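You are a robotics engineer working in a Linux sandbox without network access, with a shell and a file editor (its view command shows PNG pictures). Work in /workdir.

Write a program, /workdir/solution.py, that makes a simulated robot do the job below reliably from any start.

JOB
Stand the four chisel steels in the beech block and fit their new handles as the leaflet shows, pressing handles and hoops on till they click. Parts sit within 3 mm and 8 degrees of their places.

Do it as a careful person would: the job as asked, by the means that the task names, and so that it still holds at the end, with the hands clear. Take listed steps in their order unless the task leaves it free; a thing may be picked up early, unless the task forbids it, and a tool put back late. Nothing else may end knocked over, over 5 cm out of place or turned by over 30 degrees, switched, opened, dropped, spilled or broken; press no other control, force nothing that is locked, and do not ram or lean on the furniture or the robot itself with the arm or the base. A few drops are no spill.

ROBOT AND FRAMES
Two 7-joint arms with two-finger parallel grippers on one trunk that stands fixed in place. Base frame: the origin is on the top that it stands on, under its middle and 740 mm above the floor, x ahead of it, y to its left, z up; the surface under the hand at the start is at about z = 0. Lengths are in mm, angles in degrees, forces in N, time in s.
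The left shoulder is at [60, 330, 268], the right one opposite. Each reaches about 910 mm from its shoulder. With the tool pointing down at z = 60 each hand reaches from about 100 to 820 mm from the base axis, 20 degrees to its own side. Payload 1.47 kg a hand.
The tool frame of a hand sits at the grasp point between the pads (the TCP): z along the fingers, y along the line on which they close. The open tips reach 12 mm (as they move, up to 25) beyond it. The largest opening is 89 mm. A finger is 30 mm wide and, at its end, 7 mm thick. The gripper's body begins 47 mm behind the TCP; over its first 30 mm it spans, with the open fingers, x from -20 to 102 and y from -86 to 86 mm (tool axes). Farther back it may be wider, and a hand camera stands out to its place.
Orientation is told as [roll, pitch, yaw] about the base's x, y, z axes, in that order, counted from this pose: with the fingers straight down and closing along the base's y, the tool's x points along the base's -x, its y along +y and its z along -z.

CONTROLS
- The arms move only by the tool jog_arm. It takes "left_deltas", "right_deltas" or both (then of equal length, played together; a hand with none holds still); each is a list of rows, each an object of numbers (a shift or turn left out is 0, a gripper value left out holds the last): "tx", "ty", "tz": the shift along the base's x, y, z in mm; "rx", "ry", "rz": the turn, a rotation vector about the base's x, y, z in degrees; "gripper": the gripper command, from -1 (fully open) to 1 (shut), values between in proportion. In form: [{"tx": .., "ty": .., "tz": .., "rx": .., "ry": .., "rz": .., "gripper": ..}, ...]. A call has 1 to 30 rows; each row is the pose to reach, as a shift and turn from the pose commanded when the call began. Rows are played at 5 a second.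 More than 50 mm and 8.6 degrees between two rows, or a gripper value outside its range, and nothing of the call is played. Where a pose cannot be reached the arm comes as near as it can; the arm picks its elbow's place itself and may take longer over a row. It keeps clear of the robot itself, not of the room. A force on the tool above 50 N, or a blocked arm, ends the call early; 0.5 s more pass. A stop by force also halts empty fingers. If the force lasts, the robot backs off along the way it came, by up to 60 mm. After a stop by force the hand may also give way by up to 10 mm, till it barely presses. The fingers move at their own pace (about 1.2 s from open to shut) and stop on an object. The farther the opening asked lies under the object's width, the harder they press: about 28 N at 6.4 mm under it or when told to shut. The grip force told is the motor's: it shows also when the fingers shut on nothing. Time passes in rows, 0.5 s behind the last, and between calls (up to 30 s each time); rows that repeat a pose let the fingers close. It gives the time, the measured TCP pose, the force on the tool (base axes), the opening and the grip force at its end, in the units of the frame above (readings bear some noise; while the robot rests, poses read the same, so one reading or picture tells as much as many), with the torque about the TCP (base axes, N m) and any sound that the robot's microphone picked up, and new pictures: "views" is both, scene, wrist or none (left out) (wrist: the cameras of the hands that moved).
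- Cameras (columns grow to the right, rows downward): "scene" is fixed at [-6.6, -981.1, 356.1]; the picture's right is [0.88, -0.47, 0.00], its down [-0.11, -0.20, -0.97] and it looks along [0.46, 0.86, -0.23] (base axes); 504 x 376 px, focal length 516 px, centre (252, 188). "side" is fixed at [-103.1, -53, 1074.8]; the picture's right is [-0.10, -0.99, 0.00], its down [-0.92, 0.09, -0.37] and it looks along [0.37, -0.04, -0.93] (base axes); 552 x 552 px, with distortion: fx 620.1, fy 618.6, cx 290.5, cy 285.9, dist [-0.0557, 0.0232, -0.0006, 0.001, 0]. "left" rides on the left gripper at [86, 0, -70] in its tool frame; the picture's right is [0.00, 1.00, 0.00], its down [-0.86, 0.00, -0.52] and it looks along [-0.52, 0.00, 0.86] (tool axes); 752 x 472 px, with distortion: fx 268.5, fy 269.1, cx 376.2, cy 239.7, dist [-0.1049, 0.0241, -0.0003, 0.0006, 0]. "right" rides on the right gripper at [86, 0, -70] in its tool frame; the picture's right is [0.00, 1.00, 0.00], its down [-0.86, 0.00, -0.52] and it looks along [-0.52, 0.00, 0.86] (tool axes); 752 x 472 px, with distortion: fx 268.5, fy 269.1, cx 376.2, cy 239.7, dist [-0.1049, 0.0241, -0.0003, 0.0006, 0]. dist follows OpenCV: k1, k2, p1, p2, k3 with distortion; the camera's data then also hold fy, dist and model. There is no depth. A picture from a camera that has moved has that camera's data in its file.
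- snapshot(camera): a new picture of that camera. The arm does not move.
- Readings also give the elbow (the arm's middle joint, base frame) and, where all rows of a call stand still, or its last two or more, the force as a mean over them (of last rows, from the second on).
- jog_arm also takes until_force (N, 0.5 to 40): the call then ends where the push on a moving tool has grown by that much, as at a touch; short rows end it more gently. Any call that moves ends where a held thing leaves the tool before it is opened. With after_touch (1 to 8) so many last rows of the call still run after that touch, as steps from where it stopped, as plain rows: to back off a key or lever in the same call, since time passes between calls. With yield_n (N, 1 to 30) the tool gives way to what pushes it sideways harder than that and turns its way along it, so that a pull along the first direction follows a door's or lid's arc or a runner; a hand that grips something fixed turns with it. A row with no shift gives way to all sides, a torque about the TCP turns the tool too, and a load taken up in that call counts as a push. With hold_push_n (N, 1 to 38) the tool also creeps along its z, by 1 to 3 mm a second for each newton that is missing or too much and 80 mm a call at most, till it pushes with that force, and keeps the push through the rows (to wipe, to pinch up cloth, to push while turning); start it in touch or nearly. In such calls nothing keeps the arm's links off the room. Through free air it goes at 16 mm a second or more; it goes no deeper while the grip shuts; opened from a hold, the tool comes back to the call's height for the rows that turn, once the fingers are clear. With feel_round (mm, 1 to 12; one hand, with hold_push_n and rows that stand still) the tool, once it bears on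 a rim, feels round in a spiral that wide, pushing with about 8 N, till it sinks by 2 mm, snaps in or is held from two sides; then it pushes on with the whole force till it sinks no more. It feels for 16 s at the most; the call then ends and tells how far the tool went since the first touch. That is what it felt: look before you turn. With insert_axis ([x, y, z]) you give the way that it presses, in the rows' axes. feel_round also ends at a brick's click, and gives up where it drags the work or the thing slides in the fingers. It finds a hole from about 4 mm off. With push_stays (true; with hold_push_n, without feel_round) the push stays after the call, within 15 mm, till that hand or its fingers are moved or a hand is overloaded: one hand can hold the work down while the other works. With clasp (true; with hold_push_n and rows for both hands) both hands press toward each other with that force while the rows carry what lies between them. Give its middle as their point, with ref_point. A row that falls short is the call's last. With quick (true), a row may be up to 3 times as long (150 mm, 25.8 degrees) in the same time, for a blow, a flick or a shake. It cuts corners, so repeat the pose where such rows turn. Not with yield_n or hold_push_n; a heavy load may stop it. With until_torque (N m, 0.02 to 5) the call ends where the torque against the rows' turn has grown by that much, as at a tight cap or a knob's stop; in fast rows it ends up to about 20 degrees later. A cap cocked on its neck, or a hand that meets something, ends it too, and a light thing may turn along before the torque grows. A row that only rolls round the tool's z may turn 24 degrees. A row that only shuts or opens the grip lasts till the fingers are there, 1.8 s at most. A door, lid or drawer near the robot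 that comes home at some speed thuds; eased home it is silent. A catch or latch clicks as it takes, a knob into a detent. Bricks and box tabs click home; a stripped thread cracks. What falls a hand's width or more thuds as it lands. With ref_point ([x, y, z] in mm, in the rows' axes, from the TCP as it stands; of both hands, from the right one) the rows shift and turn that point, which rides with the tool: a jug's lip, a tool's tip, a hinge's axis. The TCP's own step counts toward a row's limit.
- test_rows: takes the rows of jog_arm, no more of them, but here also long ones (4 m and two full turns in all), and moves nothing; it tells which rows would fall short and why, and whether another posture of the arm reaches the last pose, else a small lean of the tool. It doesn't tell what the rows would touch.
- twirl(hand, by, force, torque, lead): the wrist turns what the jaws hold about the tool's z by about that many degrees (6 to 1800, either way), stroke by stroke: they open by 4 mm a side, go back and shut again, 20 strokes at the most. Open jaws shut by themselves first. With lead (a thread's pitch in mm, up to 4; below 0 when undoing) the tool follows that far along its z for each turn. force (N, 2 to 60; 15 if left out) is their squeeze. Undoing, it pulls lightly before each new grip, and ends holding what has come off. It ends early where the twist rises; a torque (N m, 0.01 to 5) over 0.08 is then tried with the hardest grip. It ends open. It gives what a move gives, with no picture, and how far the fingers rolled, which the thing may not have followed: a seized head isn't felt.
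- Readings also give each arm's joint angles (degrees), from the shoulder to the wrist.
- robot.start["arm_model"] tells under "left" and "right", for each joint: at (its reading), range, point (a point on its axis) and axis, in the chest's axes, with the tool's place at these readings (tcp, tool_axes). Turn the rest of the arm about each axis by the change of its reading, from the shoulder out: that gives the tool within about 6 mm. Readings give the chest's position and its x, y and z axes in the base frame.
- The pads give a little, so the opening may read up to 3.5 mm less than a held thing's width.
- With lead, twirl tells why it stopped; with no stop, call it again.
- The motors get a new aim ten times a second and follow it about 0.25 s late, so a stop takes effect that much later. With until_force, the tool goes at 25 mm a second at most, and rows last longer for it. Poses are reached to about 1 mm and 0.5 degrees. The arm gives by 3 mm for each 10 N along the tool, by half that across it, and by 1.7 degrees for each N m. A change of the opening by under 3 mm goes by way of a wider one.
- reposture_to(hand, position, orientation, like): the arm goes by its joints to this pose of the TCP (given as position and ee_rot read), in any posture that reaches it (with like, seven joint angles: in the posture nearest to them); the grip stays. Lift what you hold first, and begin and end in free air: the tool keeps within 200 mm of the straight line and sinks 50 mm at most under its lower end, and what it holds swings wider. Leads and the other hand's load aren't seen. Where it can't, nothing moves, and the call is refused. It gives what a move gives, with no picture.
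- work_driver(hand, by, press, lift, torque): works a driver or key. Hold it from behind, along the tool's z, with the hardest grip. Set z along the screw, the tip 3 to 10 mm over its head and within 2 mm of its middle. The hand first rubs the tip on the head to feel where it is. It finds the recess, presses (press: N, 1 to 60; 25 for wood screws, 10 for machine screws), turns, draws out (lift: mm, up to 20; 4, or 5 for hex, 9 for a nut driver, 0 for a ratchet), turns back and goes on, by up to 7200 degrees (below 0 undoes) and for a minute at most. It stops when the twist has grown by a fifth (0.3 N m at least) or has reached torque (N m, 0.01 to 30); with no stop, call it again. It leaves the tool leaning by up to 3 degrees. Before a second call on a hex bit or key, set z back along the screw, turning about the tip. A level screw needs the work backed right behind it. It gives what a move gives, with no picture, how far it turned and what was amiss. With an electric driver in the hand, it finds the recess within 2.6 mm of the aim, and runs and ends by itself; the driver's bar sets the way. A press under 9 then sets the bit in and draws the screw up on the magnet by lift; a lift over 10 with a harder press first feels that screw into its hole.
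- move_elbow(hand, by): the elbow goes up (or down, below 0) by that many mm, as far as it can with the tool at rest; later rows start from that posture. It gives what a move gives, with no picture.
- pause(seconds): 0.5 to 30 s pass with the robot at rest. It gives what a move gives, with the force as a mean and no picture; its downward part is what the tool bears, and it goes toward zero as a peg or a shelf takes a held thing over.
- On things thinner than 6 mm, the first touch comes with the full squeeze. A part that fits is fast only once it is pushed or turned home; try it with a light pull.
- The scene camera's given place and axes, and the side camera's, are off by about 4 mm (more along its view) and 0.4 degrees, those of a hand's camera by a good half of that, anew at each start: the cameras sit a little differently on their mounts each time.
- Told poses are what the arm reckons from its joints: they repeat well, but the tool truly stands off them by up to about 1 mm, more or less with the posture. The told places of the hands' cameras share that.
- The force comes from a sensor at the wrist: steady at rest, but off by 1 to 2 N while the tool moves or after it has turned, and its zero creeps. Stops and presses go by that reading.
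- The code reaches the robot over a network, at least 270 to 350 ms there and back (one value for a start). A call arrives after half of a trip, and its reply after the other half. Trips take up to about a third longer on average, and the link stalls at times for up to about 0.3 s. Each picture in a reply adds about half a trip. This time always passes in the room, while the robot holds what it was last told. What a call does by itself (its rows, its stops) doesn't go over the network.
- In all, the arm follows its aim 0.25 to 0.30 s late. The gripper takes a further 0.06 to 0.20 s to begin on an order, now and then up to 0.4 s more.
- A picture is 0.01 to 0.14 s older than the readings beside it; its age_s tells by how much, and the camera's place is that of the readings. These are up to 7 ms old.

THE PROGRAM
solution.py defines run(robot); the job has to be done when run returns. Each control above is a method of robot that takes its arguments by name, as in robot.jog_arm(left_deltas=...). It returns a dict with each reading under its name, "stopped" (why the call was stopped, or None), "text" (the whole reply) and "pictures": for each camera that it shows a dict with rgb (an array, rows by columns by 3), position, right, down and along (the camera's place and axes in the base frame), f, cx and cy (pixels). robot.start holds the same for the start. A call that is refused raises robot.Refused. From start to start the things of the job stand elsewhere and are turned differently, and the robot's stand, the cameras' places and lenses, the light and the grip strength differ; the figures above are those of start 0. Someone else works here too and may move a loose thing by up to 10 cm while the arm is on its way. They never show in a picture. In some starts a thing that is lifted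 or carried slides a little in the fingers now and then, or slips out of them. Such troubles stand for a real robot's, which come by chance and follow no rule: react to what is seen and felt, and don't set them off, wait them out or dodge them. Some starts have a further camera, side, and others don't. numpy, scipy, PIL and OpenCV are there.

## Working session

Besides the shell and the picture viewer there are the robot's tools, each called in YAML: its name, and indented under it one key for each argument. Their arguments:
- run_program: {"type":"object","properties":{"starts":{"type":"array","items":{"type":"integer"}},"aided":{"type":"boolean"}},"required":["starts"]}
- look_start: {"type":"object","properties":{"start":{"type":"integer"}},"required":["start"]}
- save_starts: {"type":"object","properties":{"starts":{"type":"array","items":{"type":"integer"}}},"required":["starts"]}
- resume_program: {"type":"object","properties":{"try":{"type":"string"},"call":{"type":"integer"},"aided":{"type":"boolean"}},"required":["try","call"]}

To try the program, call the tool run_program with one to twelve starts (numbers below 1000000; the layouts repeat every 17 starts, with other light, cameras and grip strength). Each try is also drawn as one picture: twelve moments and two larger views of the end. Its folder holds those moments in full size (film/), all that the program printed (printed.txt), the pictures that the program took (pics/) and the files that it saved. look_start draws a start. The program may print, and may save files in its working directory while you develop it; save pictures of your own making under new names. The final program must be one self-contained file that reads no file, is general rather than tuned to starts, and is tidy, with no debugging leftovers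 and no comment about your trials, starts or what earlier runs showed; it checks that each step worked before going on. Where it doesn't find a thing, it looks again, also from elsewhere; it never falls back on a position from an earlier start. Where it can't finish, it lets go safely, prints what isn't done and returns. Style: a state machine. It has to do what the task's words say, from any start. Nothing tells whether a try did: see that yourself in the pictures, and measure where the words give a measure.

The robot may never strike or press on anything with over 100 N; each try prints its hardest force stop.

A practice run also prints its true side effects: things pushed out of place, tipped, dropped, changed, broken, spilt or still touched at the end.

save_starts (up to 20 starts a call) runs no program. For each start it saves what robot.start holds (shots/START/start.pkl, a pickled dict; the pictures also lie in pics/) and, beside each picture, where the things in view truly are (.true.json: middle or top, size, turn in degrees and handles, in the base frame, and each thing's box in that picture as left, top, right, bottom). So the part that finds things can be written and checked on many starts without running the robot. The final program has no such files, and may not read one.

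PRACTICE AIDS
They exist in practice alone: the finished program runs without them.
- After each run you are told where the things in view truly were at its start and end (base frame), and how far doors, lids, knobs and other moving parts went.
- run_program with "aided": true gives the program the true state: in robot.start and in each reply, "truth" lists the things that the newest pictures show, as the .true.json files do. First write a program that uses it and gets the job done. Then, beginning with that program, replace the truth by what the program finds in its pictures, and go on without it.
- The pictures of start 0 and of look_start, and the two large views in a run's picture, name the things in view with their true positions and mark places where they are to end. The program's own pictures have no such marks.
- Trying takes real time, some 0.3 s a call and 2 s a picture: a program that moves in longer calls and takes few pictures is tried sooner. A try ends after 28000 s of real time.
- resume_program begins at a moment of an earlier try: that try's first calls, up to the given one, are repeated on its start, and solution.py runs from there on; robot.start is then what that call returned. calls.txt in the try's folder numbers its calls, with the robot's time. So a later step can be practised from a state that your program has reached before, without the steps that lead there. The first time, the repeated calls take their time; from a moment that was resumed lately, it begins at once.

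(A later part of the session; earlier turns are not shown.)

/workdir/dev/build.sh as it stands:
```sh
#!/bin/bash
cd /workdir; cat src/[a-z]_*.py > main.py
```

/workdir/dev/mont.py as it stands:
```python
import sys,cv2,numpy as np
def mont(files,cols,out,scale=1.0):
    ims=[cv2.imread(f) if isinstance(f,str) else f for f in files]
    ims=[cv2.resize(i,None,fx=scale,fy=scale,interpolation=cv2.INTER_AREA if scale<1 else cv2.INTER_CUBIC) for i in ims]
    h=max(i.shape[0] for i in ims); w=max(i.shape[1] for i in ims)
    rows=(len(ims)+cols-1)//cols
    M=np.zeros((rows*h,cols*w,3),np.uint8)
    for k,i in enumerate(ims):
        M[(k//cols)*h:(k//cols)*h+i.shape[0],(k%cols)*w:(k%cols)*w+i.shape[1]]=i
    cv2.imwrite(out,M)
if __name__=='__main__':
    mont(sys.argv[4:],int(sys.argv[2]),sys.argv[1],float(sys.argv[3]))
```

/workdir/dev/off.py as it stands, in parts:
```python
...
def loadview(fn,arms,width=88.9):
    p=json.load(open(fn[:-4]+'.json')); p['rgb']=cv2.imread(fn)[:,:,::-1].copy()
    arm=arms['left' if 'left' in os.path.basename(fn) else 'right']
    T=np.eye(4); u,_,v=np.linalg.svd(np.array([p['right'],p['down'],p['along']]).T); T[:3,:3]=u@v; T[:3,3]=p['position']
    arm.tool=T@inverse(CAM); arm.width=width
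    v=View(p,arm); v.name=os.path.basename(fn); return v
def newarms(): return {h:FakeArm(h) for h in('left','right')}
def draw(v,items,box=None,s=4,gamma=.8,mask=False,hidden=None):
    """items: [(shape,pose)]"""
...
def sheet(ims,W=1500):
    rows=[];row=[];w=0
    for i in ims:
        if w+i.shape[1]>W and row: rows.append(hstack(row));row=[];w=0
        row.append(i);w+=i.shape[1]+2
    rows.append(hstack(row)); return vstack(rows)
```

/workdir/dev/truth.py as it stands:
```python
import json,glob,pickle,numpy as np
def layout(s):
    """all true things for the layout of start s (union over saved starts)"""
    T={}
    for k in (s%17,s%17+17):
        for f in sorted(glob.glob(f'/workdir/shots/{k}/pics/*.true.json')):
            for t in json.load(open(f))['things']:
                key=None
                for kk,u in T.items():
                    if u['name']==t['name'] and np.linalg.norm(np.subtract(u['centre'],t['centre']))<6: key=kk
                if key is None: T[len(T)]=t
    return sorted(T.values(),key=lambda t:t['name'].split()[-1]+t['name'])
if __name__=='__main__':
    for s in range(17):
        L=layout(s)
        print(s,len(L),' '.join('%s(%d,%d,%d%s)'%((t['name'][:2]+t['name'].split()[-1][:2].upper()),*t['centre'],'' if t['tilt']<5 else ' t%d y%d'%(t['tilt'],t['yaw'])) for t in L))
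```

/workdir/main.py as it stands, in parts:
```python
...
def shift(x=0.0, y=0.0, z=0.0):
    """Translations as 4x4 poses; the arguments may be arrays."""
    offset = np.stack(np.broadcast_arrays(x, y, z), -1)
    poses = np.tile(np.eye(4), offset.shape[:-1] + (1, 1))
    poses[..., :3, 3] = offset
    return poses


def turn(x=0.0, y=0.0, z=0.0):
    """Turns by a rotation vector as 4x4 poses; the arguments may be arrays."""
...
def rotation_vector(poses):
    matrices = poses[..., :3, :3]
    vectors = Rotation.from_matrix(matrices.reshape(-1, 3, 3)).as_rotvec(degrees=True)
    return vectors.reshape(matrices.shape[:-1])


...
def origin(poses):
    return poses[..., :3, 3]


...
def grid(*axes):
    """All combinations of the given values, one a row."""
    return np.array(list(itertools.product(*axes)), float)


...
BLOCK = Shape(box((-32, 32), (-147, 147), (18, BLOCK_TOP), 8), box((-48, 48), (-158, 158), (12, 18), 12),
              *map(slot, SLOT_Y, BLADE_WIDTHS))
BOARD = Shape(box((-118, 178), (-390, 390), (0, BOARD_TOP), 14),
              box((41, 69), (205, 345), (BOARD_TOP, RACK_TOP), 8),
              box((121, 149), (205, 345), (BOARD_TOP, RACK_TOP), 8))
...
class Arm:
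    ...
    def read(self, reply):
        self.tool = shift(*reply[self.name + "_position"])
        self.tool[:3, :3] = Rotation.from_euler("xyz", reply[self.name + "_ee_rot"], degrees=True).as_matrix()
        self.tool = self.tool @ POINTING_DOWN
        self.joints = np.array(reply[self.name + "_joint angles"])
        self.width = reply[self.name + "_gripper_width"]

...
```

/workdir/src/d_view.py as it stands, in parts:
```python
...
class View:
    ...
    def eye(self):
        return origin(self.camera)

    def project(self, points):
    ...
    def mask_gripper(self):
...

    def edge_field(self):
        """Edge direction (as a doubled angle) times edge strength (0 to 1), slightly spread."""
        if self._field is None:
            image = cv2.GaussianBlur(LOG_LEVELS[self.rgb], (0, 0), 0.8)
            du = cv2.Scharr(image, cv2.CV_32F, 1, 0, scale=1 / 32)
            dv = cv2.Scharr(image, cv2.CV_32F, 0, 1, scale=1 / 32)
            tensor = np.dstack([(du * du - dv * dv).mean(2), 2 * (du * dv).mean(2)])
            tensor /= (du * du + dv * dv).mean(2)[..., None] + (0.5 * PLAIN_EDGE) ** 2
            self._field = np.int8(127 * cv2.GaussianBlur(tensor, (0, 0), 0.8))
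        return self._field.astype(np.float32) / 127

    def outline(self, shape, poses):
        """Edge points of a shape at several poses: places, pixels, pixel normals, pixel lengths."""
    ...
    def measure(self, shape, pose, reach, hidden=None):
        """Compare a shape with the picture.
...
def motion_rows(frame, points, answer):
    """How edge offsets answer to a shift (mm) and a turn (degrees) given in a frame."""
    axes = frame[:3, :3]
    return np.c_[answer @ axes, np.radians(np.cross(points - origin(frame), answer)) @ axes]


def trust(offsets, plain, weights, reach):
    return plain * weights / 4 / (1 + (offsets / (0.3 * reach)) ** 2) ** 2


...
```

run_program:
  starts: [43,44,45,46,47,48,49,50]

```text
start 43: the program ran to its end; ended at 72 s after 23 calls; force stops 0; side effects: none; picture: runs/014_start43/film.png
truly, at the start (base frame, mm): narrow chisel steel middle [469.0, 385.0, 88.0], turned -90.0 degrees; brass ferrule middle [201.0, 119.0, 8.0], turned -102.0 degrees; medium chisel steel middle [389.0, 465.0, 88.0], turned -90.0 degrees; brass ferrule middle [397.0, 536.0, 20.0], turned -118.0 degrees; wide chisel steel middle [469.0, 465.0, 88.0], turned -90.0 degrees; brass ferrule middle [163.0, 367.0, 8.0], turned 171.0 degrees; broadest chisel steel middle [434.0, 217.0, 21.0], turned 133.0 degrees; brass ferrule middle [533.0, 464.0, 8.0], turned -45.0 degrees; ash handle middle [326.0, -194.0, 69.0], turned 3.0 degrees; steel hoop middle [125.0, 211.0, 6.0], turned -14.0 degrees; boxwood handle middle [432.0, 136.0, 69.0], turned 58.0 degrees; steel hoop middle [437.0, -295.0, 6.0], turned 178.0 degrees; stained handle middle [329.0, -49.0, 69.0], turned 54.0 degrees; steel hoop middle [229.0, 68.0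, 18.0], turned -89.0 degrees; walnut handle middle [174.0, 64.0, 57.0], turned 57.0 degrees; steel hoop middle [412.0, -143.0, 18.0], turned 38.0 degrees
truly, at the end (base frame, mm): narrow chisel steel middle [469.0, 385.0, 88.0], turned -90.0 degrees; brass ferrule middle [201.0, 119.0, 8.0], turned -102.0 degrees; medium chisel steel middle [389.0, 465.0, 88.0], turned -90.0 degrees; brass ferrule middle [397.0, 536.0, 20.0], turned -118.0 degrees; wide chisel steel middle [469.0, 465.0, 88.0], turned -90.0 degrees; brass ferrule middle [163.0, 367.0, 8.0], turned 171.0 degrees; broadest chisel steel middle [434.0, 217.0, 21.0], turned 133.0 degrees; brass ferrule middle [533.0, 464.0, 8.0], turned -45.0 degrees; ash handle middle [326.0, -194.0, 69.0], turned 3.0 degrees; steel hoop middle [125.0, 211.0, 6.0], turned -14.0 degrees; boxwood handle middle [432.0, 136.0, 69.0], turned 58.0 degrees; steel hoop middle [437.0, -295.0, 6.0], turned 178.0 degrees; stained handle middle [329.0, -49.0, 69.0], turned 54.0 degrees; steel hoop middle [229.0, 68.0, 18.0], turned -89.0 degrees; walnut handle middle [174.0, 64.0, 57.0], turned 57.0 degrees; steel hoop middle [412.0, -143.0, 18.0], turned 38.0 degrees
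[7, 0, -13, -21, 11, 19, 5, -12, -16, -31, -11, 13, 23, 8]

start 44: the program ran to its end; ended at 63 s after 23 calls; force stops 0; side effects: none; picture: runs/014_start44/film.png
truly, at the start (base frame, mm): narrow chisel steel middle [471.0, 135.0, 88.0], turned -90.0 degrees; brass ferrule middle [283.0, 252.0, 20.0], turned -26.0 degrees; medium chisel steel middle [391.0, 215.0, 88.0], turned -90.0 degrees; brass ferrule middle [530.0, 298.0, 11.0], turned -53.0 degrees; wide chisel steel middle [471.0, 215.0, 88.0], turned -90.0 degrees; brass ferrule middle [344.0, 165.0, 20.0], turned 178.0 degrees; broadest chisel steel middle [457.0, 272.0, 19.0], turned 70.0 degrees; brass ferrule middle [227.0, -107.0, 20.0], turned 174.0 degrees; ash handle middle [461.0, -72.0, 69.0], turned -42.0 degrees; steel hoop middle [117.0, -199.0, 6.0], turned -2.0 degrees; boxwood handle middle [531.0, -418.0, 57.0], turned -19.0 degrees; steel hoop middle [336.0, -487.0, 18.0], turned 87.0 degrees; stained handle middle [385.0, -371.0, 69.0], turned -39.0 degrees; steel hoop middle [450.0, -471.0, 18.0], turned -66.0 degrees; walnut handle middle [486.0, -290.0, 69.0], turned -179.0 degrees; steel hoop middle [418.0, -179.0, 18.0], turned -126.0 degrees
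truly, at the end (base frame, mm): narrow chisel steel middle [471.0, 135.0, 88.0], turned -90.0 degrees; brass ferrule middle [283.0, 252.0, 20.0], turned -26.0 degrees; medium chisel steel middle [391.0, 215.0, 88.0], turned -90.0 degrees; brass ferrule middle [530.0, 298.0, 11.0], turned -53.0 degrees; wide chisel steel middle [471.0, 215.0, 88.0], turned -90.0 degrees; brass ferrule middle [344.0, 165.0, 20.0], turned 178.0 degrees; broadest chisel steel middle [457.0, 272.0, 19.0], turned 70.0 degrees; brass ferrule middle [227.0, -107.0, 20.0], turned 174.0 degrees; ash handle middle [461.0, -72.0, 69.0], turned -42.0 degrees; steel hoop middle [117.0, -199.0, 6.0], turned -2.0 degrees; boxwood handle middle [531.0, -418.0, 57.0], turned -19.0 degrees; steel hoop middle [336.0, -487.0, 18.0], turned 87.0 degrees; stained handle middle [385.0, -371.0, 69.0], turned -39.0 degrees; steel hoop middle [450.0, -471.0, 18.0], turned -66.0 degrees; walnut handle middle [486.0, -290.0, 69.0], turned -179.0 degrees; steel hoop middle [418.0, -179.0, 18.0], turned -126.0 degrees
[-10, -13, -28, -11, 12, 21, 7, -31, -12, -27, -10, 11, 20, 6]

start 45: the program ran to its end; ended at 66 s after 24 calls; force stops 0; side effects: none; picture: runs/014_start45/film.png
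truly, at the start (base frame, mm): narrow chisel steel middle [419.0, 235.0, 88.0], turned -90.0 degrees; brass ferrule middle [191.0, 9.0, 20.0], turned 144.0 degrees; medium chisel steel middle [339.0, 315.0, 88.0], turned -90.0 degrees; brass ferrule middle [124.0, 137.0, 8.0], turned 48.0 degrees; wide chisel steel middle [419.0, 315.0, 88.0], turned -90.0 degrees; brass ferrule middle [293.0, 333.0, 20.0], turned -56.0 degrees; broadest chisel steel middle [220.0, 314.0, 19.0], turned 49.0 degrees; brass ferrule middle [405.0, 13.0, 20.0], turned -100.0 degrees; ash handle middle [133.0, 12.0, 57.0], turned -115.0 degrees; steel hoop middle [271.0, -384.0, 18.0], turned -6.0 degrees; boxwood handle middle [393.0, -143.0, 69.0], turned -118.0 degrees; steel hoop middle [202.0, -343.0, 18.0], turned 97.0 degrees; stained handle middle [393.0, -34.0, 69.0], turned -23.0 degrees; steel hoop middle [173.0, -122.0, 18.0], turned -38.0 degrees; walnut handle middle [514.0, -297.0, 57.0], turned -109.0 degrees; steel hoop middle [420.0, -433.0, 6.0], turned -30.0 degrees
truly, at the end (base frame, mm): narrow chisel steel middle [419.0, 235.0, 88.0], turned -90.0 degrees; brass ferrule middle [191.0, 9.0, 20.0], turned 144.0 degrees; medium chisel steel middle [339.0, 315.0, 88.0], turned -90.0 degrees; brass ferrule middle [124.0, 137.0, 8.0], turned 48.0 degrees; wide chisel steel middle [419.0, 315.0, 88.0], turned -90.0 degrees; brass ferrule middle [293.0, 333.0, 20.0], turned -56.0 degrees; broadest chisel steel middle [220.0, 314.0, 19.0], turned 49.0 degrees; brass ferrule middle [405.0, 13.0, 20.0], turned -100.0 degrees; ash handle middle [133.0, 12.0, 57.0], turned -115.0 degrees; steel hoop middle [271.0, -384.0, 18.0], turned -6.0 degrees; boxwood handle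 middle [393.0, -143.0, 69.0], turned -118.0 degrees; steel hoop middle [202.0, -343.0, 18.0], turned 97.0 degrees; stained handle middle [393.0, -34.0, 69.0], turned -23.0 degrees; steel hoop middle [173.0, -122.0, 18.0], turned -38.0 degrees; walnut handle middle [514.0, -297.0, 57.0], turned -109.0 degrees; steel hoop middle [420.0, -433.0, 6.0], turned -30.0 degrees
[-27, -25, -22, -12, 11, 20, 6, -47, -14, -29, -9, 11, 20, 6]

start 46: the program ran to its end; ended at 64 s after 23 calls; force stops 0; side effects: none; picture: runs/014_start46/film.png
truly, at the start (base frame, mm): narrow chisel steel middle [469.0, 335.0, 88.0], turned -90.0 degrees; brass ferrule middle [169.0, 424.0, 8.0], turned -46.0 degrees; medium chisel steel middle [389.0, 415.0, 88.0], turned -90.0 degrees; brass ferrule middle [179.0, 149.0, 8.0], turned 8.0 degrees; wide chisel steel middle [469.0, 415.0, 88.0], turned -90.0 degrees; brass ferrule middle [448.0, 505.0, 8.0], turned 106.0 degrees; broadest chisel steel middle [442.0, 238.0, 19.0], turned 36.0 degrees; brass ferrule middle [512.0, 319.0, 20.0], turned 20.0 degrees; ash handle middle [226.0, 79.0, 69.0], turned 1.0 degrees; steel hoop middle [256.0, -250.0, 18.0], turned -142.0 degrees; boxwood handle middle [442.0, -31.0, 69.0], turned 120.0 degrees; steel hoop middle [231.0, -81.0, 18.0], turned -101.0 degrees; stained handle middle [161.0, -179.0, 57.0], turned 12.0 degrees; steel hoop middle [141.0, 81.0, 6.0], turned -118.0 degrees; walnut handle middle [470.0, 81.0, 69.0], turned -49.0 degrees; steel hoop middle [204.0, 29.0, 13.0], turned -95.0 degrees
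truly, at the end (base frame, mm): narrow chisel steel middle [469.0, 335.0, 88.0], turned -90.0 degrees; brass ferrule middle [169.0, 424.0, 8.0], turned -46.0 degrees; medium chisel steel middle [389.0, 415.0, 88.0], turned -90.0 degrees; brass ferrule middle [179.0, 149.0, 8.0], turned 8.0 degrees; wide chisel steel middle [469.0, 415.0, 88.0], turned -90.0 degrees; brass ferrule middle [448.0, 505.0, 8.0], turned 106.0 degrees; broadest chisel steel middle [442.0, 238.0, 19.0], turned 36.0 degrees; brass ferrule middle [512.0, 319.0, 20.0], turned 20.0 degrees; ash handle middle [226.0, 79.0, 69.0], turned 1.0 degrees; steel hoop middle [256.0, -250.0, 18.0], turned -142.0 degrees; boxwood handle middle [442.0, -31.0, 69.0], turned 120.0 degrees; steel hoop middle [231.0, -81.0, 18.0], turned -101.0 degrees; stained handle middle [161.0, -179.0, 57.0], turned 12.0 degrees; steel hoop middle [141.0, 81.0, 6.0], turned -118.0 degrees; walnut handle middle [470.0, 81.0, 69.0], turned -49.0 degrees; steel hoop middle [204.0, 29.0, 13.0], turned -95.0 degrees
[-33, -13, -28, -11, 12, 22, 7, -21, -21, -37, -13, 13, 23, 9]

start 47: the program ran to its end; ended at 73 s after 23 calls; force stops 0; side effects: none; picture: runs/014_start47/film.png
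truly, at the start (base frame, mm): narrow chisel steel middle [469.0, 335.0, 88.0], turned -90.0 degrees; brass ferrule middle [185.0, 388.0, 8.0], turned -116.0 degrees; medium chisel steel middle [389.0, 415.0, 88.0], turned -90.0 degrees; brass ferrule middle [285.0, 447.0, 20.0], turned -110.0 degrees; wide chisel steel middle [469.0, 415.0, 88.0], turned -90.0 degrees; brass ferrule middle [205.0, 118.0, 14.0], turned -52.0 degrees; broadest chisel steel middle [487.0, 29.0, 19.0], turned -27.0 degrees; brass ferrule middle [445.0, 112.0, 20.0], turned 49.0 degrees; ash handle middle [510.0, -61.0, 69.0], turned 7.0 degrees; steel hoop middle [223.0, -293.0, 14.0], turned 100.0 degrees; boxwood handle middle [187.0, -103.0, 57.0], turned -29.0 degrees; steel hoop middle [485.0, -242.0, 18.0], turned -1.0 degrees; stained handle middle [175.0, 82.0, 19.0], turned -67.0 degrees; steel hoop middle [330.0, -255.0, 18.0], turned -171.0 degrees; walnut handle middle [324.0, -311.0, 57.0], turned 14.0 degrees; steel hoop middle [237.0, -20.0, 18.0], turned -26.0 degrees
truly, at the end (base frame, mm): narrow chisel steel middle [469.0, 335.0, 88.0], turned -90.0 degrees; brass ferrule middle [185.0, 388.0, 8.0], turned -116.0 degrees; medium chisel steel middle [389.0, 415.0, 88.0], turned -90.0 degrees; brass ferrule middle [285.0, 447.0, 20.0], turned -110.0 degrees; wide chisel steel middle [469.0, 415.0, 88.0], turned -90.0 degrees; brass ferrule middle [205.0, 118.0, 14.0], turned -52.0 degrees; broadest chisel steel middle [487.0, 29.0, 19.0], turned -27.0 degrees; brass ferrule middle [445.0, 112.0, 20.0], turned 49.0 degrees; ash handle middle [510.0, -61.0, 69.0], turned 7.0 degrees; steel hoop middle [223.0, -293.0, 14.0], turned 100.0 degrees; boxwood handle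 middle [187.0, -103.0, 57.0], turned -29.0 degrees; steel hoop middle [485.0, -242.0, 18.0], turned -1.0 degrees; stained handle middle [175.0, 82.0, 19.0], turned -67.0 degrees; steel hoop middle [330.0, -255.0, 18.0], turned -171.0 degrees; walnut handle middle [324.0, -311.0, 57.0], turned 14.0 degrees; steel hoop middle [237.0, -20.0, 18.0], turned -26.0 degrees
[35, 7, -4, -14, 11, 21, 6, -4, -9, -25, -11, 12, 22, 8]

start 48: the program ran to its end; ended at 62 s after 23 calls; force stops 0; side effects: none; picture: runs/014_start48/film.png
truly, at the start (base frame, mm): narrow chisel steel middle [419.0, 85.0, 88.0], turned -90.0 degrees; brass ferrule middle [139.0, -60.0, 8.0], turned 141.0 degrees; medium chisel steel middle [339.0, 165.0, 88.0], turned -90.0 degrees; brass ferrule middle [268.0, 251.0, 13.0], turned -150.0 degrees; wide chisel steel middle [419.0, 165.0, 88.0], turned -90.0 degrees; brass ferrule middle [334.0, 214.0, 20.0], turned 8.0 degrees; broadest chisel steel middle [161.0, -141.0, 15.0], turned -142.0 degrees; brass ferrule middle [429.0, -159.0, 20.0], turned -139.0 degrees; ash handle middle [368.0, -326.0, 69.0], turned -43.0 degrees; steel hoop middle [107.0, -123.0, 6.0], turned -10.0 degrees; boxwood handle middle [371.0, -176.0, 69.0], turned 133.0 degrees; steel hoop middle [25.0, -441.0, 6.0], turned 52.0 degrees; stained handle middle [371.0, -256.0, 69.0], turned 46.0 degrees; steel hoop middle [456.0, -270.0, 18.0], turned -14.0 degrees; walnut handle middle [224.0, -527.0, 69.0], turned 82.0 degrees; steel hoop middle [378.0, -119.0, 18.0], turned 12.0 degrees
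truly, at the end (base frame, mm): narrow chisel steel middle [419.0, 85.0, 88.0], turned -90.0 degrees; brass ferrule middle [139.0, -60.0, 8.0], turned 141.0 degrees; medium chisel steel middle [339.0, 165.0, 88.0], turned -90.0 degrees; brass ferrule middle [268.0, 251.0, 13.0], turned -150.0 degrees; wide chisel steel middle [419.0, 165.0, 88.0], turned -90.0 degrees; brass ferrule middle [334.0, 214.0, 20.0], turned 8.0 degrees; broadest chisel steel middle [161.0, -141.0, 15.0], turned -142.0 degrees; brass ferrule middle [429.0, -159.0, 20.0], turned -139.0 degrees; ash handle middle [368.0, -326.0, 69.0], turned -43.0 degrees; steel hoop middle [107.0, -123.0, 6.0], turned -10.0 degrees; boxwood handle middle [371.0, -176.0, 69.0], turned 133.0 degrees; steel hoop middle [25.0, -441.0, 6.0], turned 52.0 degrees; stained handle middle [371.0, -256.0, 69.0], turned 46.0 degrees; steel hoop middle [456.0, -270.0, 18.0], turned -14.0 degrees; walnut handle middle [224.0, -527.0, 69.0], turned 82.0 degrees; steel hoop middle [378.0, -119.0, 18.0], turned 12.0 degrees
[2, -4, -18, -9, 12, 21, 6, -33, -13, -29, -11, 12, 21, 7]

start 49: the program ran to its end; ended at 65 s after 24 calls; force stops 0; side effects: none; picture: runs/014_start49/film.png
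truly, at the start (base frame, mm): narrow chisel steel middle [469.0, 185.0, 88.0], turned -90.0 degrees; brass ferrule middle [175.0, 50.0, 8.0], turned 91.0 degrees; medium chisel steel middle [389.0, 265.0, 88.0], turned -90.0 degrees; brass ferrule middle [166.0, 225.0, 8.0], turned -95.0 degrees; wide chisel steel middle [469.0, 265.0, 88.0], turned -90.0 degrees; brass ferrule middle [332.0, 138.0, 20.0], turned 177.0 degrees; broadest chisel steel middle [318.0, 277.0, 21.0], turned -162.0 degrees; brass ferrule middle [201.0, 285.0, 8.0], turned -17.0 degrees; ash handle middle [220.0, -233.0, 69.0], turned -63.0 degrees; steel hoop middle [508.0, -55.0, 18.0], turned -61.0 degrees; boxwood handle middle [232.0, -434.0, 69.0], turned -17.0 degrees; steel hoop middle [139.0, -103.0, 6.0], turned 72.0 degrees; stained handle middle [500.0, 45.0, 69.0], turned 80.0 degrees; steel hoop middle [235.0, 8.0, 18.0], turned -24.0 degrees; walnut handle middle [573.0, -501.0, 15.0], turned -81.0 degrees; steel hoop middle [328.0, -454.0, 6.0], turned -167.0 degrees
truly, at the end (base frame, mm): narrow chisel steel middle [469.0, 185.0, 88.0], turned -90.0 degrees; brass ferrule middle [175.0, 50.0, 8.0], turned 91.0 degrees; medium chisel steel middle [389.0, 265.0, 88.0], turned -90.0 degrees; brass ferrule middle [166.0, 225.0, 8.0], turned -95.0 degrees; wide chisel steel middle [469.0, 265.0, 88.0], turned -90.0 degrees; brass ferrule middle [332.0, 138.0, 20.0], turned 177.0 degrees; broadest chisel steel middle [318.0, 277.0, 21.0], turned -162.0 degrees; brass ferrule middle [201.0, 285.0, 8.0], turned -17.0 degrees; ash handle middle [220.0, -233.0, 69.0], turned -63.0 degrees; steel hoop middle [508.0, -55.0, 18.0], turned -61.0 degrees; boxwood handle middle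 [232.0, -434.0, 69.0], turned -17.0 degrees; steel hoop middle [139.0, -103.0, 6.0], turned 72.0 degrees; stained handle middle [500.0, 45.0, 69.0], turned 80.0 degrees; steel hoop middle [235.0, 8.0, 18.0], turned -24.0 degrees; walnut handle middle [573.0, -501.0, 15.0], turned -81.0 degrees; steel hoop middle [328.0, -454.0, 6.0], turned -167.0 degrees
[-33, -12, -27, -11, 10, 19, 5, -6, -12, -27, -10, 11, 19, 5]

start 50: the program ran to its end; ended at 66 s after 25 calls; force stops 0; side effects: none; picture: runs/014_start50/film.png
truly, at the start (base frame, mm): narrow chisel steel middle [419.0, 285.0, 88.0], turned -90.0 degrees; brass ferrule middle [278.0, 430.0, 20.0], turned 158.0 degrees; medium chisel steel middle [339.0, 365.0, 88.0], turned -90.0 degrees; brass ferrule middle [399.0, 161.0, 20.0], turned 119.0 degrees; wide chisel steel middle [419.0, 365.0, 88.0], turned -90.0 degrees; brass ferrule middle [248.0, 324.0, 20.0], turned -38.0 degrees; broadest chisel steel middle [569.0, 433.0, 7.0], turned -52.0 degrees; brass ferrule middle [130.0, 88.0, 8.0], turned -4.0 degrees; ash handle middle [281.0, -196.0, 69.0], turned -175.0 degrees; steel hoop middle [158.0, 2.0, 14.0], turned -103.0 degrees; boxwood handle middle [43.0, -96.0, 15.0], turned 139.0 degrees; steel hoop middle [426.0, -64.0, 18.0], turned 118.0 degrees; stained handle middle [380.0, -332.0, 69.0], turned -33.0 degrees; steel hoop middle [379.0, 115.0, 18.0], turned -19.0 degrees; walnut handle middle [205.0, -323.0, 27.0], turned 96.0 degrees; steel hoop middle [556.0, -208.0, 6.0], turned 122.0 degrees
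truly, at the end (base frame, mm): narrow chisel steel middle [419.0, 285.0, 88.0], turned -90.0 degrees; brass ferrule middle [278.0, 430.0, 20.0], turned 158.0 degrees; medium chisel steel middle [339.0, 365.0, 88.0], turned -90.0 degrees; brass ferrule middle [399.0, 161.0, 20.0], turned 119.0 degrees; wide chisel steel middle [419.0, 365.0, 88.0], turned -90.0 degrees; brass ferrule middle [248.0, 324.0, 20.0], turned -38.0 degrees; broadest chisel steel middle [569.0, 433.0, 7.0], turned -52.0 degrees; brass ferrule middle [130.0, 88.0, 8.0], turned -4.0 degrees; ash handle middle [281.0, -196.0, 69.0], turned -175.0 degrees; steel hoop middle [158.0, 2.0, 14.0], turned -103.0 degrees; boxwood handle middle [43.0, -96.0, 15.0], turned 139.0 degrees; steel hoop middle [426.0, -64.0, 18.0], turned 118.0 degrees; stained handle middle [380.0, -332.0, 69.0], turned -33.0 degrees; steel hoop middle [379.0, 115.0, 18.0], turned -19.0 degrees; walnut handle middle [205.0, -323.0, 27.0], turned 96.0 degrees; steel hoop middle [556.0, -208.0, 6.0], turned 122.0 degrees
[-45, -13, -28, -11, 13, 23, 9, -39, -14, -28, -11, 12, 23, 8]
```

```bash
cd /workdir; cat >> src/d_view.py <<'E'


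def match(view, field, shape, poses, offsets):
    """How well a shape fits a picture's edge field at some poses, each moved by level offsets."""
    points, pixels, normals, weights = view.outline(shape, poses)
    slopes = [view.project(points + step) - pixels for step in np.eye(3)[:2]]
    terms = np.stack([pixels] + slopes, 1).reshape(len(poses), 3, -1).astype(np.float32)
    across, down = normals[..., 0], normals[..., 1]
    wanted = np.stack([across ** 2 - down ** 2, 2 * across * down], -1) * weights[..., None]
    wanted = np.float32(wanted / (weights.sum(1)[:, None, None] + 20)).reshape(len(poses), -1, 1)
    if not terms.size:
        return np.zeros((len(poses), len(offsets)))
    moves = np.float32(np.c_[np.ones(len(offsets)), offsets])
    return np.array([cv2.remap(field, (moves @ term).reshape(len(offsets), -1, 2), None, cv2.INTER_NEAREST)
                     .reshape(len(offsets), -1) @ direction for term, direction in zip(terms, wanted)])[..., 0]


def calibrate(views, shapes, poses):
    """Fit level things and the cameras' seats to many pictures at once; gives the things' poses."""
    arms = list(dict.fromkeys(view.arm for view in views))
    spread = np.r_[np.tile([30, 30, 0.3, 0.03, 0.03, 5], len(shapes)), np.tile([3, 3, 3, 0.4, 0.4, 0.4], len(arms))]
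    stiffness, motion = np.diag(spread ** -2.0), np.zeros(len(spread))
    fitted = list(poses)
    for reach in (8, 7, 6, 5, 4, 3, 3, 2, 2):
        normal, pull = stiffness.copy(), -stiffness @ motion
        for view, (index, shape) in itertools.product(views, enumerate(shapes)):
            points, answer, offsets, plain, weights = view.measure(shape, fitted[index], reach)
            rows = np.zeros((len(points), len(shapes) + len(arms), 6))
            rows[:, index] = motion_rows(fitted[index], points, answer)
            rows[:, len(shapes) + arms.index(view.arm)] = -motion_rows(view.camera, points, answer)
            rows = rows.reshape(len(points), len(spread))
            weighted = rows.T * trust(offsets, plain, np.minimum(weights, 6), reach)
            normal += weighted @ rows
            pull += weighted @ offsets
        motion += np.linalg.solve(normal, pull)
        changes = [shift(*step[:3]) @ turn(*step[3:]) for step in motion.reshape(-1, 6)]
        fitted = [pose @ change for pose, change in zip(poses, changes)]
        for arm, change in zip(arms, changes[len(shapes):]):
            arm.mount = change
    for view in views:
        view.mask_gripper()
    return fitted
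E
python3 - <<'E'
s=open('/workdir/src/d_view.py').read()
s=s.replace('''    def edge_field(self):
        """Edge direction (as a doubled angle) times edge strength (0 to 1), slightly spread."""''','''    def edge_field(self, blur):
        """Edge direction (as a doubled angle) times edge strength (0 to 1), spread by some pixels."""''')
s=s.replace('''            self._field = np.int8(127 * cv2.GaussianBlur(tensor, (0, 0), 0.8))
        return self._field.astype(np.float32) / 127''','''            self._field = np.int8(127 * tensor * (self.free[..., None] > 0))
        return cv2.GaussianBlur(self._field.astype(np.float32) / 127, (0, 0), blur)''')
open('/workdir/src/d_view.py','w').write(s)
E
bash dev/build.sh; cat >> dev/off.py <<'E'
from truth import layout
def rundir(s): return sorted(glob.glob(f'/workdir/runs/*_start{s}'))[0]
def survey(s):
    arms=newarms(); F=[f for f in sorted(glob.glob(rundir(s)+'/pics/*.png')) if ('left' in f or 'right' in f) and '/000_' not in f]
    return arms,[loadview(f,arms) for f in F]
def trueblock(s):
    t=[t for t in layout(s) if t['name'].startswith('narrow')][0]['centre']
    return np.array([335 if t[0]>450 else 285,t[1]-235.])
def show(im,name='/tmp/m.png'): cv2.imwrite(name,im)
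E
cd dev; cat > t_block.py <<'E'
from off import *
for s in range(34,51):
    arms,V=survey(s); t=time.time()
    use=[V[0],V[7]]; fields=[v.edge_field(3) for v in use]
    best=(0,)
    offs=grid(np.arange(-24,24,4),np.arange(-24,24,4))
    for x,y in grid(np.arange(220,420,48),np.arange(-240,241,48)):
        poses=shift(x,y)@turn(z=np.arange(-15,15.1,2.5))
        sc=sum(match(v,f,BLOCK,poses,offs) for v,f in zip(use,fields))/2
        i,j=np.unravel_index(sc.argmax(),sc.shape)
        if sc.max()>best[0]: best=(sc.max(),shift(*offs[j])@poses[i])
    t1=time.time()-t
    b,bo=calibrate(V,[BLOCK,BOARD],[best[1]]*2)
    tb=trueblock(s)
    print(s,'%.2f'%best[0],origin(best[1])[:2]-tb,'block',origin(b)-[*tb,0],rotation_vector(b)[2].round(2),'board',origin(bo)-[*tb,0],*[np.r_[origin(a.mount),rotation_vector(a.mount)] for a in arms.values()],'%.1f %.1f'%(t1,time.time()-t))
E
python3 t_block.py
```

```text
34 0.39 [-3.  4.] block [-1.59  1.85 -0.27] -0.33 board [-1.92  1.45  0.33] [-0.28 -2.14 -0.32 -0.36 -0.23  0.24] [ 2.03  0.82 -1.11  0.14  0.11  0.47] 0.6 0.9
35 0.52 [-1. -2.] block [ 0.03  0.49 -0.43] 0.01 board [0.13 0.74 0.33] [-0.58  0.7   5.06 -0.02 -0.09  0.08] [ 2.69  1.54 -2.2  -0.05 -0.41  0.3 ] 0.5 0.9
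36 0.42 [1. 0.] block [ 0.8   0.32 -0.38] 0.06 board [0.96 0.59 0.8 ] [ 2.66 -1.85 -1.23  0.14 -0.17 -0.13] [-1.5  -1.42  0.02  0.04 -0.2  -0.15] 0.6 1.0
37 0.37 [-3.  4.] block [-1.6   1.65 -0.01] 0.1 board [-0.24  1.17 -0.28] [ 0.98  1.66 -1.74 -0.07 -0.06 -0.1 ] [ 0.59  1.41  1.72  0.14 -0.16 -0.51] 0.5 0.9
38 0.45 [-3.  0.] block [-0.55  0.05 -0.6 ] 0.04 board [-0.56  0.31  0.42] [-0.19  0.75 -0.35 -0.12  0.25  0.11] [ 0.21  2.95 -3.09 -0.   -0.15  0.08] 0.5 0.8
39 0.37 [1. 0.] block [ 0.45 -0.41 -0.45] 0.17 board [ 0.49 -0.15  0.43] [-0.61  1.5  -1.82  0.13 -0.2   0.16] [ 0.43  1.44  2.32  0.15 -0.07 -0.22] 0.6 1.0
40 0.39 [-3.  0.] block [-0.04  0.17 -0.81] 0.09 board [-0.06  0.26  0.37] [-0.72  0.08  2.06  0.17 -0.21 -0.17] [ 0.58  5.48 -2.83  0.18 -0.02  0.11] 0.6 0.9
41 0.46 [-3.  0.] block [-0.68  0.66 -0.5 ] -0.08 board [-0.56  0.44  0.28] [-0.1  -0.58  4.15 -0.26 -0.02  0.11] [ 0.76  0.21 -1.19 -0.27  0.01 -0.21] 0.6 0.9
42 0.47 [ 3. -2.] block [ 0.75 -0.3   0.05] 0.05 board [ 1.38 -0.24  0.5 ] [ 0.66  2.08  1.24  0.11  0.09 -0.06] [-0.2  -1.15 -6.89 -0.19  0.01 -0.03] 0.7 1.0
43 0.33 [-3.  2.] block [-0.64  1.26 -0.31] -0.01 board [-0.71  1.18  0.34] [ 0.5  -3.8   2.19 -0.   -0.14  0.18] [-1.55  1.55 -0.01 -0.11 -0.08  0.01] 0.6 0.9
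44 0.49 [-3.  0.] block [-0.01  0.04 -0.64] 0.14 board [-0.    0.12  0.54] [ 0.52  0.91  0.8   0.08  0.16 -0.23] [ 1.06  1.37  1.99 -0.05  0.02 -0.03] 0.5 0.9
45 0.50 [-1.  0.] block [-0.74  0.11 -0.32] 0.0 board [-1.08 -0.46  0.95] [ 2.54 -0.62  1.67 -0.1  -0.08 -0.1 ] [-0.37  0.62  2.09 -0.33 -0.04  0.37] 0.6 0.9
46 0.39 [ 1. -4.] block [-0.38 -1.39 -0.42] 0.02 board [ 0.34 -1.45  0.27] [ 1.43  0.89 -7.44 -0.24 -0.1   0.13] [ 1.27  2.22 -0.6   0.12  0.11 -0.27] 0.6 0.9
47 0.42 [-3. -4.] block [-0.15 -2.79 -0.33] -0.09 board [ 0.05 -1.99  0.  ] [-1.21  2.21 -0.14  0.2   0.32  0.33] [-1.19  0.76 -0.04  0.1   0.21 -0.03] 0.6 0.9
48 0.49 [ 3. -2.] block [ 2.7  -0.91 -0.21] 0.33 board [ 3.55 -1.12  0.55] [ 0.52  0.03 -1.22 -0.06  0.02 -0.5 ] [ 0.76  0.93 -2.28  0.27  0.45 -0.22] 0.6 1.0
49 0.43 [-3. -2.] block [-0.92  0.21 -0.41] 0.01 board [-1.38 -0.05  0.43] [-0.31  1.75  1.41  0.12  0.14  0.07] [ 0.08 -1.65  1.23 -0.13  0.    0.24] 0.6 0.9
50 0.46 [ 3. -2.] block [ 0.09 -0.08 -0.06] -0.08 board [ 0.92 -0.18  0.48] [-0.66 -1.16  0.19 -0.28 -0.19  0.  ] [-0.19  0.28 -3.98 -0.1   0.09  0.13] 0.6 0.9
```

```bash
cd /workdir/dev; cat >> off.py <<'E'
def calibrated(s):
    arms,V=survey(s); tb=trueblock(s)
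    b,bo=calibrate(V,[BLOCK,BOARD],[shift(*tb)]*2)
    return arms,V,b,bo
E
cat > t_b2.py <<'E'
from off import *
arms,V,b,bo=calibrated(int(sys.argv[1]))
print(origin(b),origin(bo))
for v in V:
    r=[v.measure(sh,p,3) for sh,p in((BLOCK,b),(BOARD,bo))]
    print(v.name,*['n%d rms %.2f'%(len(x[2]),np.sqrt((x[2]**2*x[3]).sum()/(x[3].sum()+1e-9))) for x in r])
show(sheet([draw(V[i],[(BLOCK,b),(BOARD,bo)],box=(0,0,752,330),s=2) for i in (0,4,5)]))
E
python3 t_b2.py 47
```

```text
[335.21  99.42  -0.62] [335.35  99.59   0.35]
008_left.png n264 rms 0.63 n244 rms 0.69
009_left.png n289 rms 0.37 n255 rms 0.88
011_left.png n0 rms 0.00 n173 rms 0.55
012_left.png n0 rms 0.00 n130 rms 0.77
014_left.png n228 rms 0.52 n196 rms 0.84
017_left.png n276 rms 0.46 n354 rms 0.85
018_left.png n334 rms 0.44 n296 rms 0.83
023_right.png n249 rms 0.52 n110 rms 0.50
024_right.png n298 rms 0.32 n149 rms 0.71
025_right.png n0 rms 0.00 n8 rms 0.32
027_right.png n0 rms 0.00 n20 rms 1.48
029_right.png n51 rms 0.58 n58 rms 1.43
032_right.png n315 rms 0.46 n203 rms 1.03
034_right.png n299 rms 0.47 n139 rms 1.25
```

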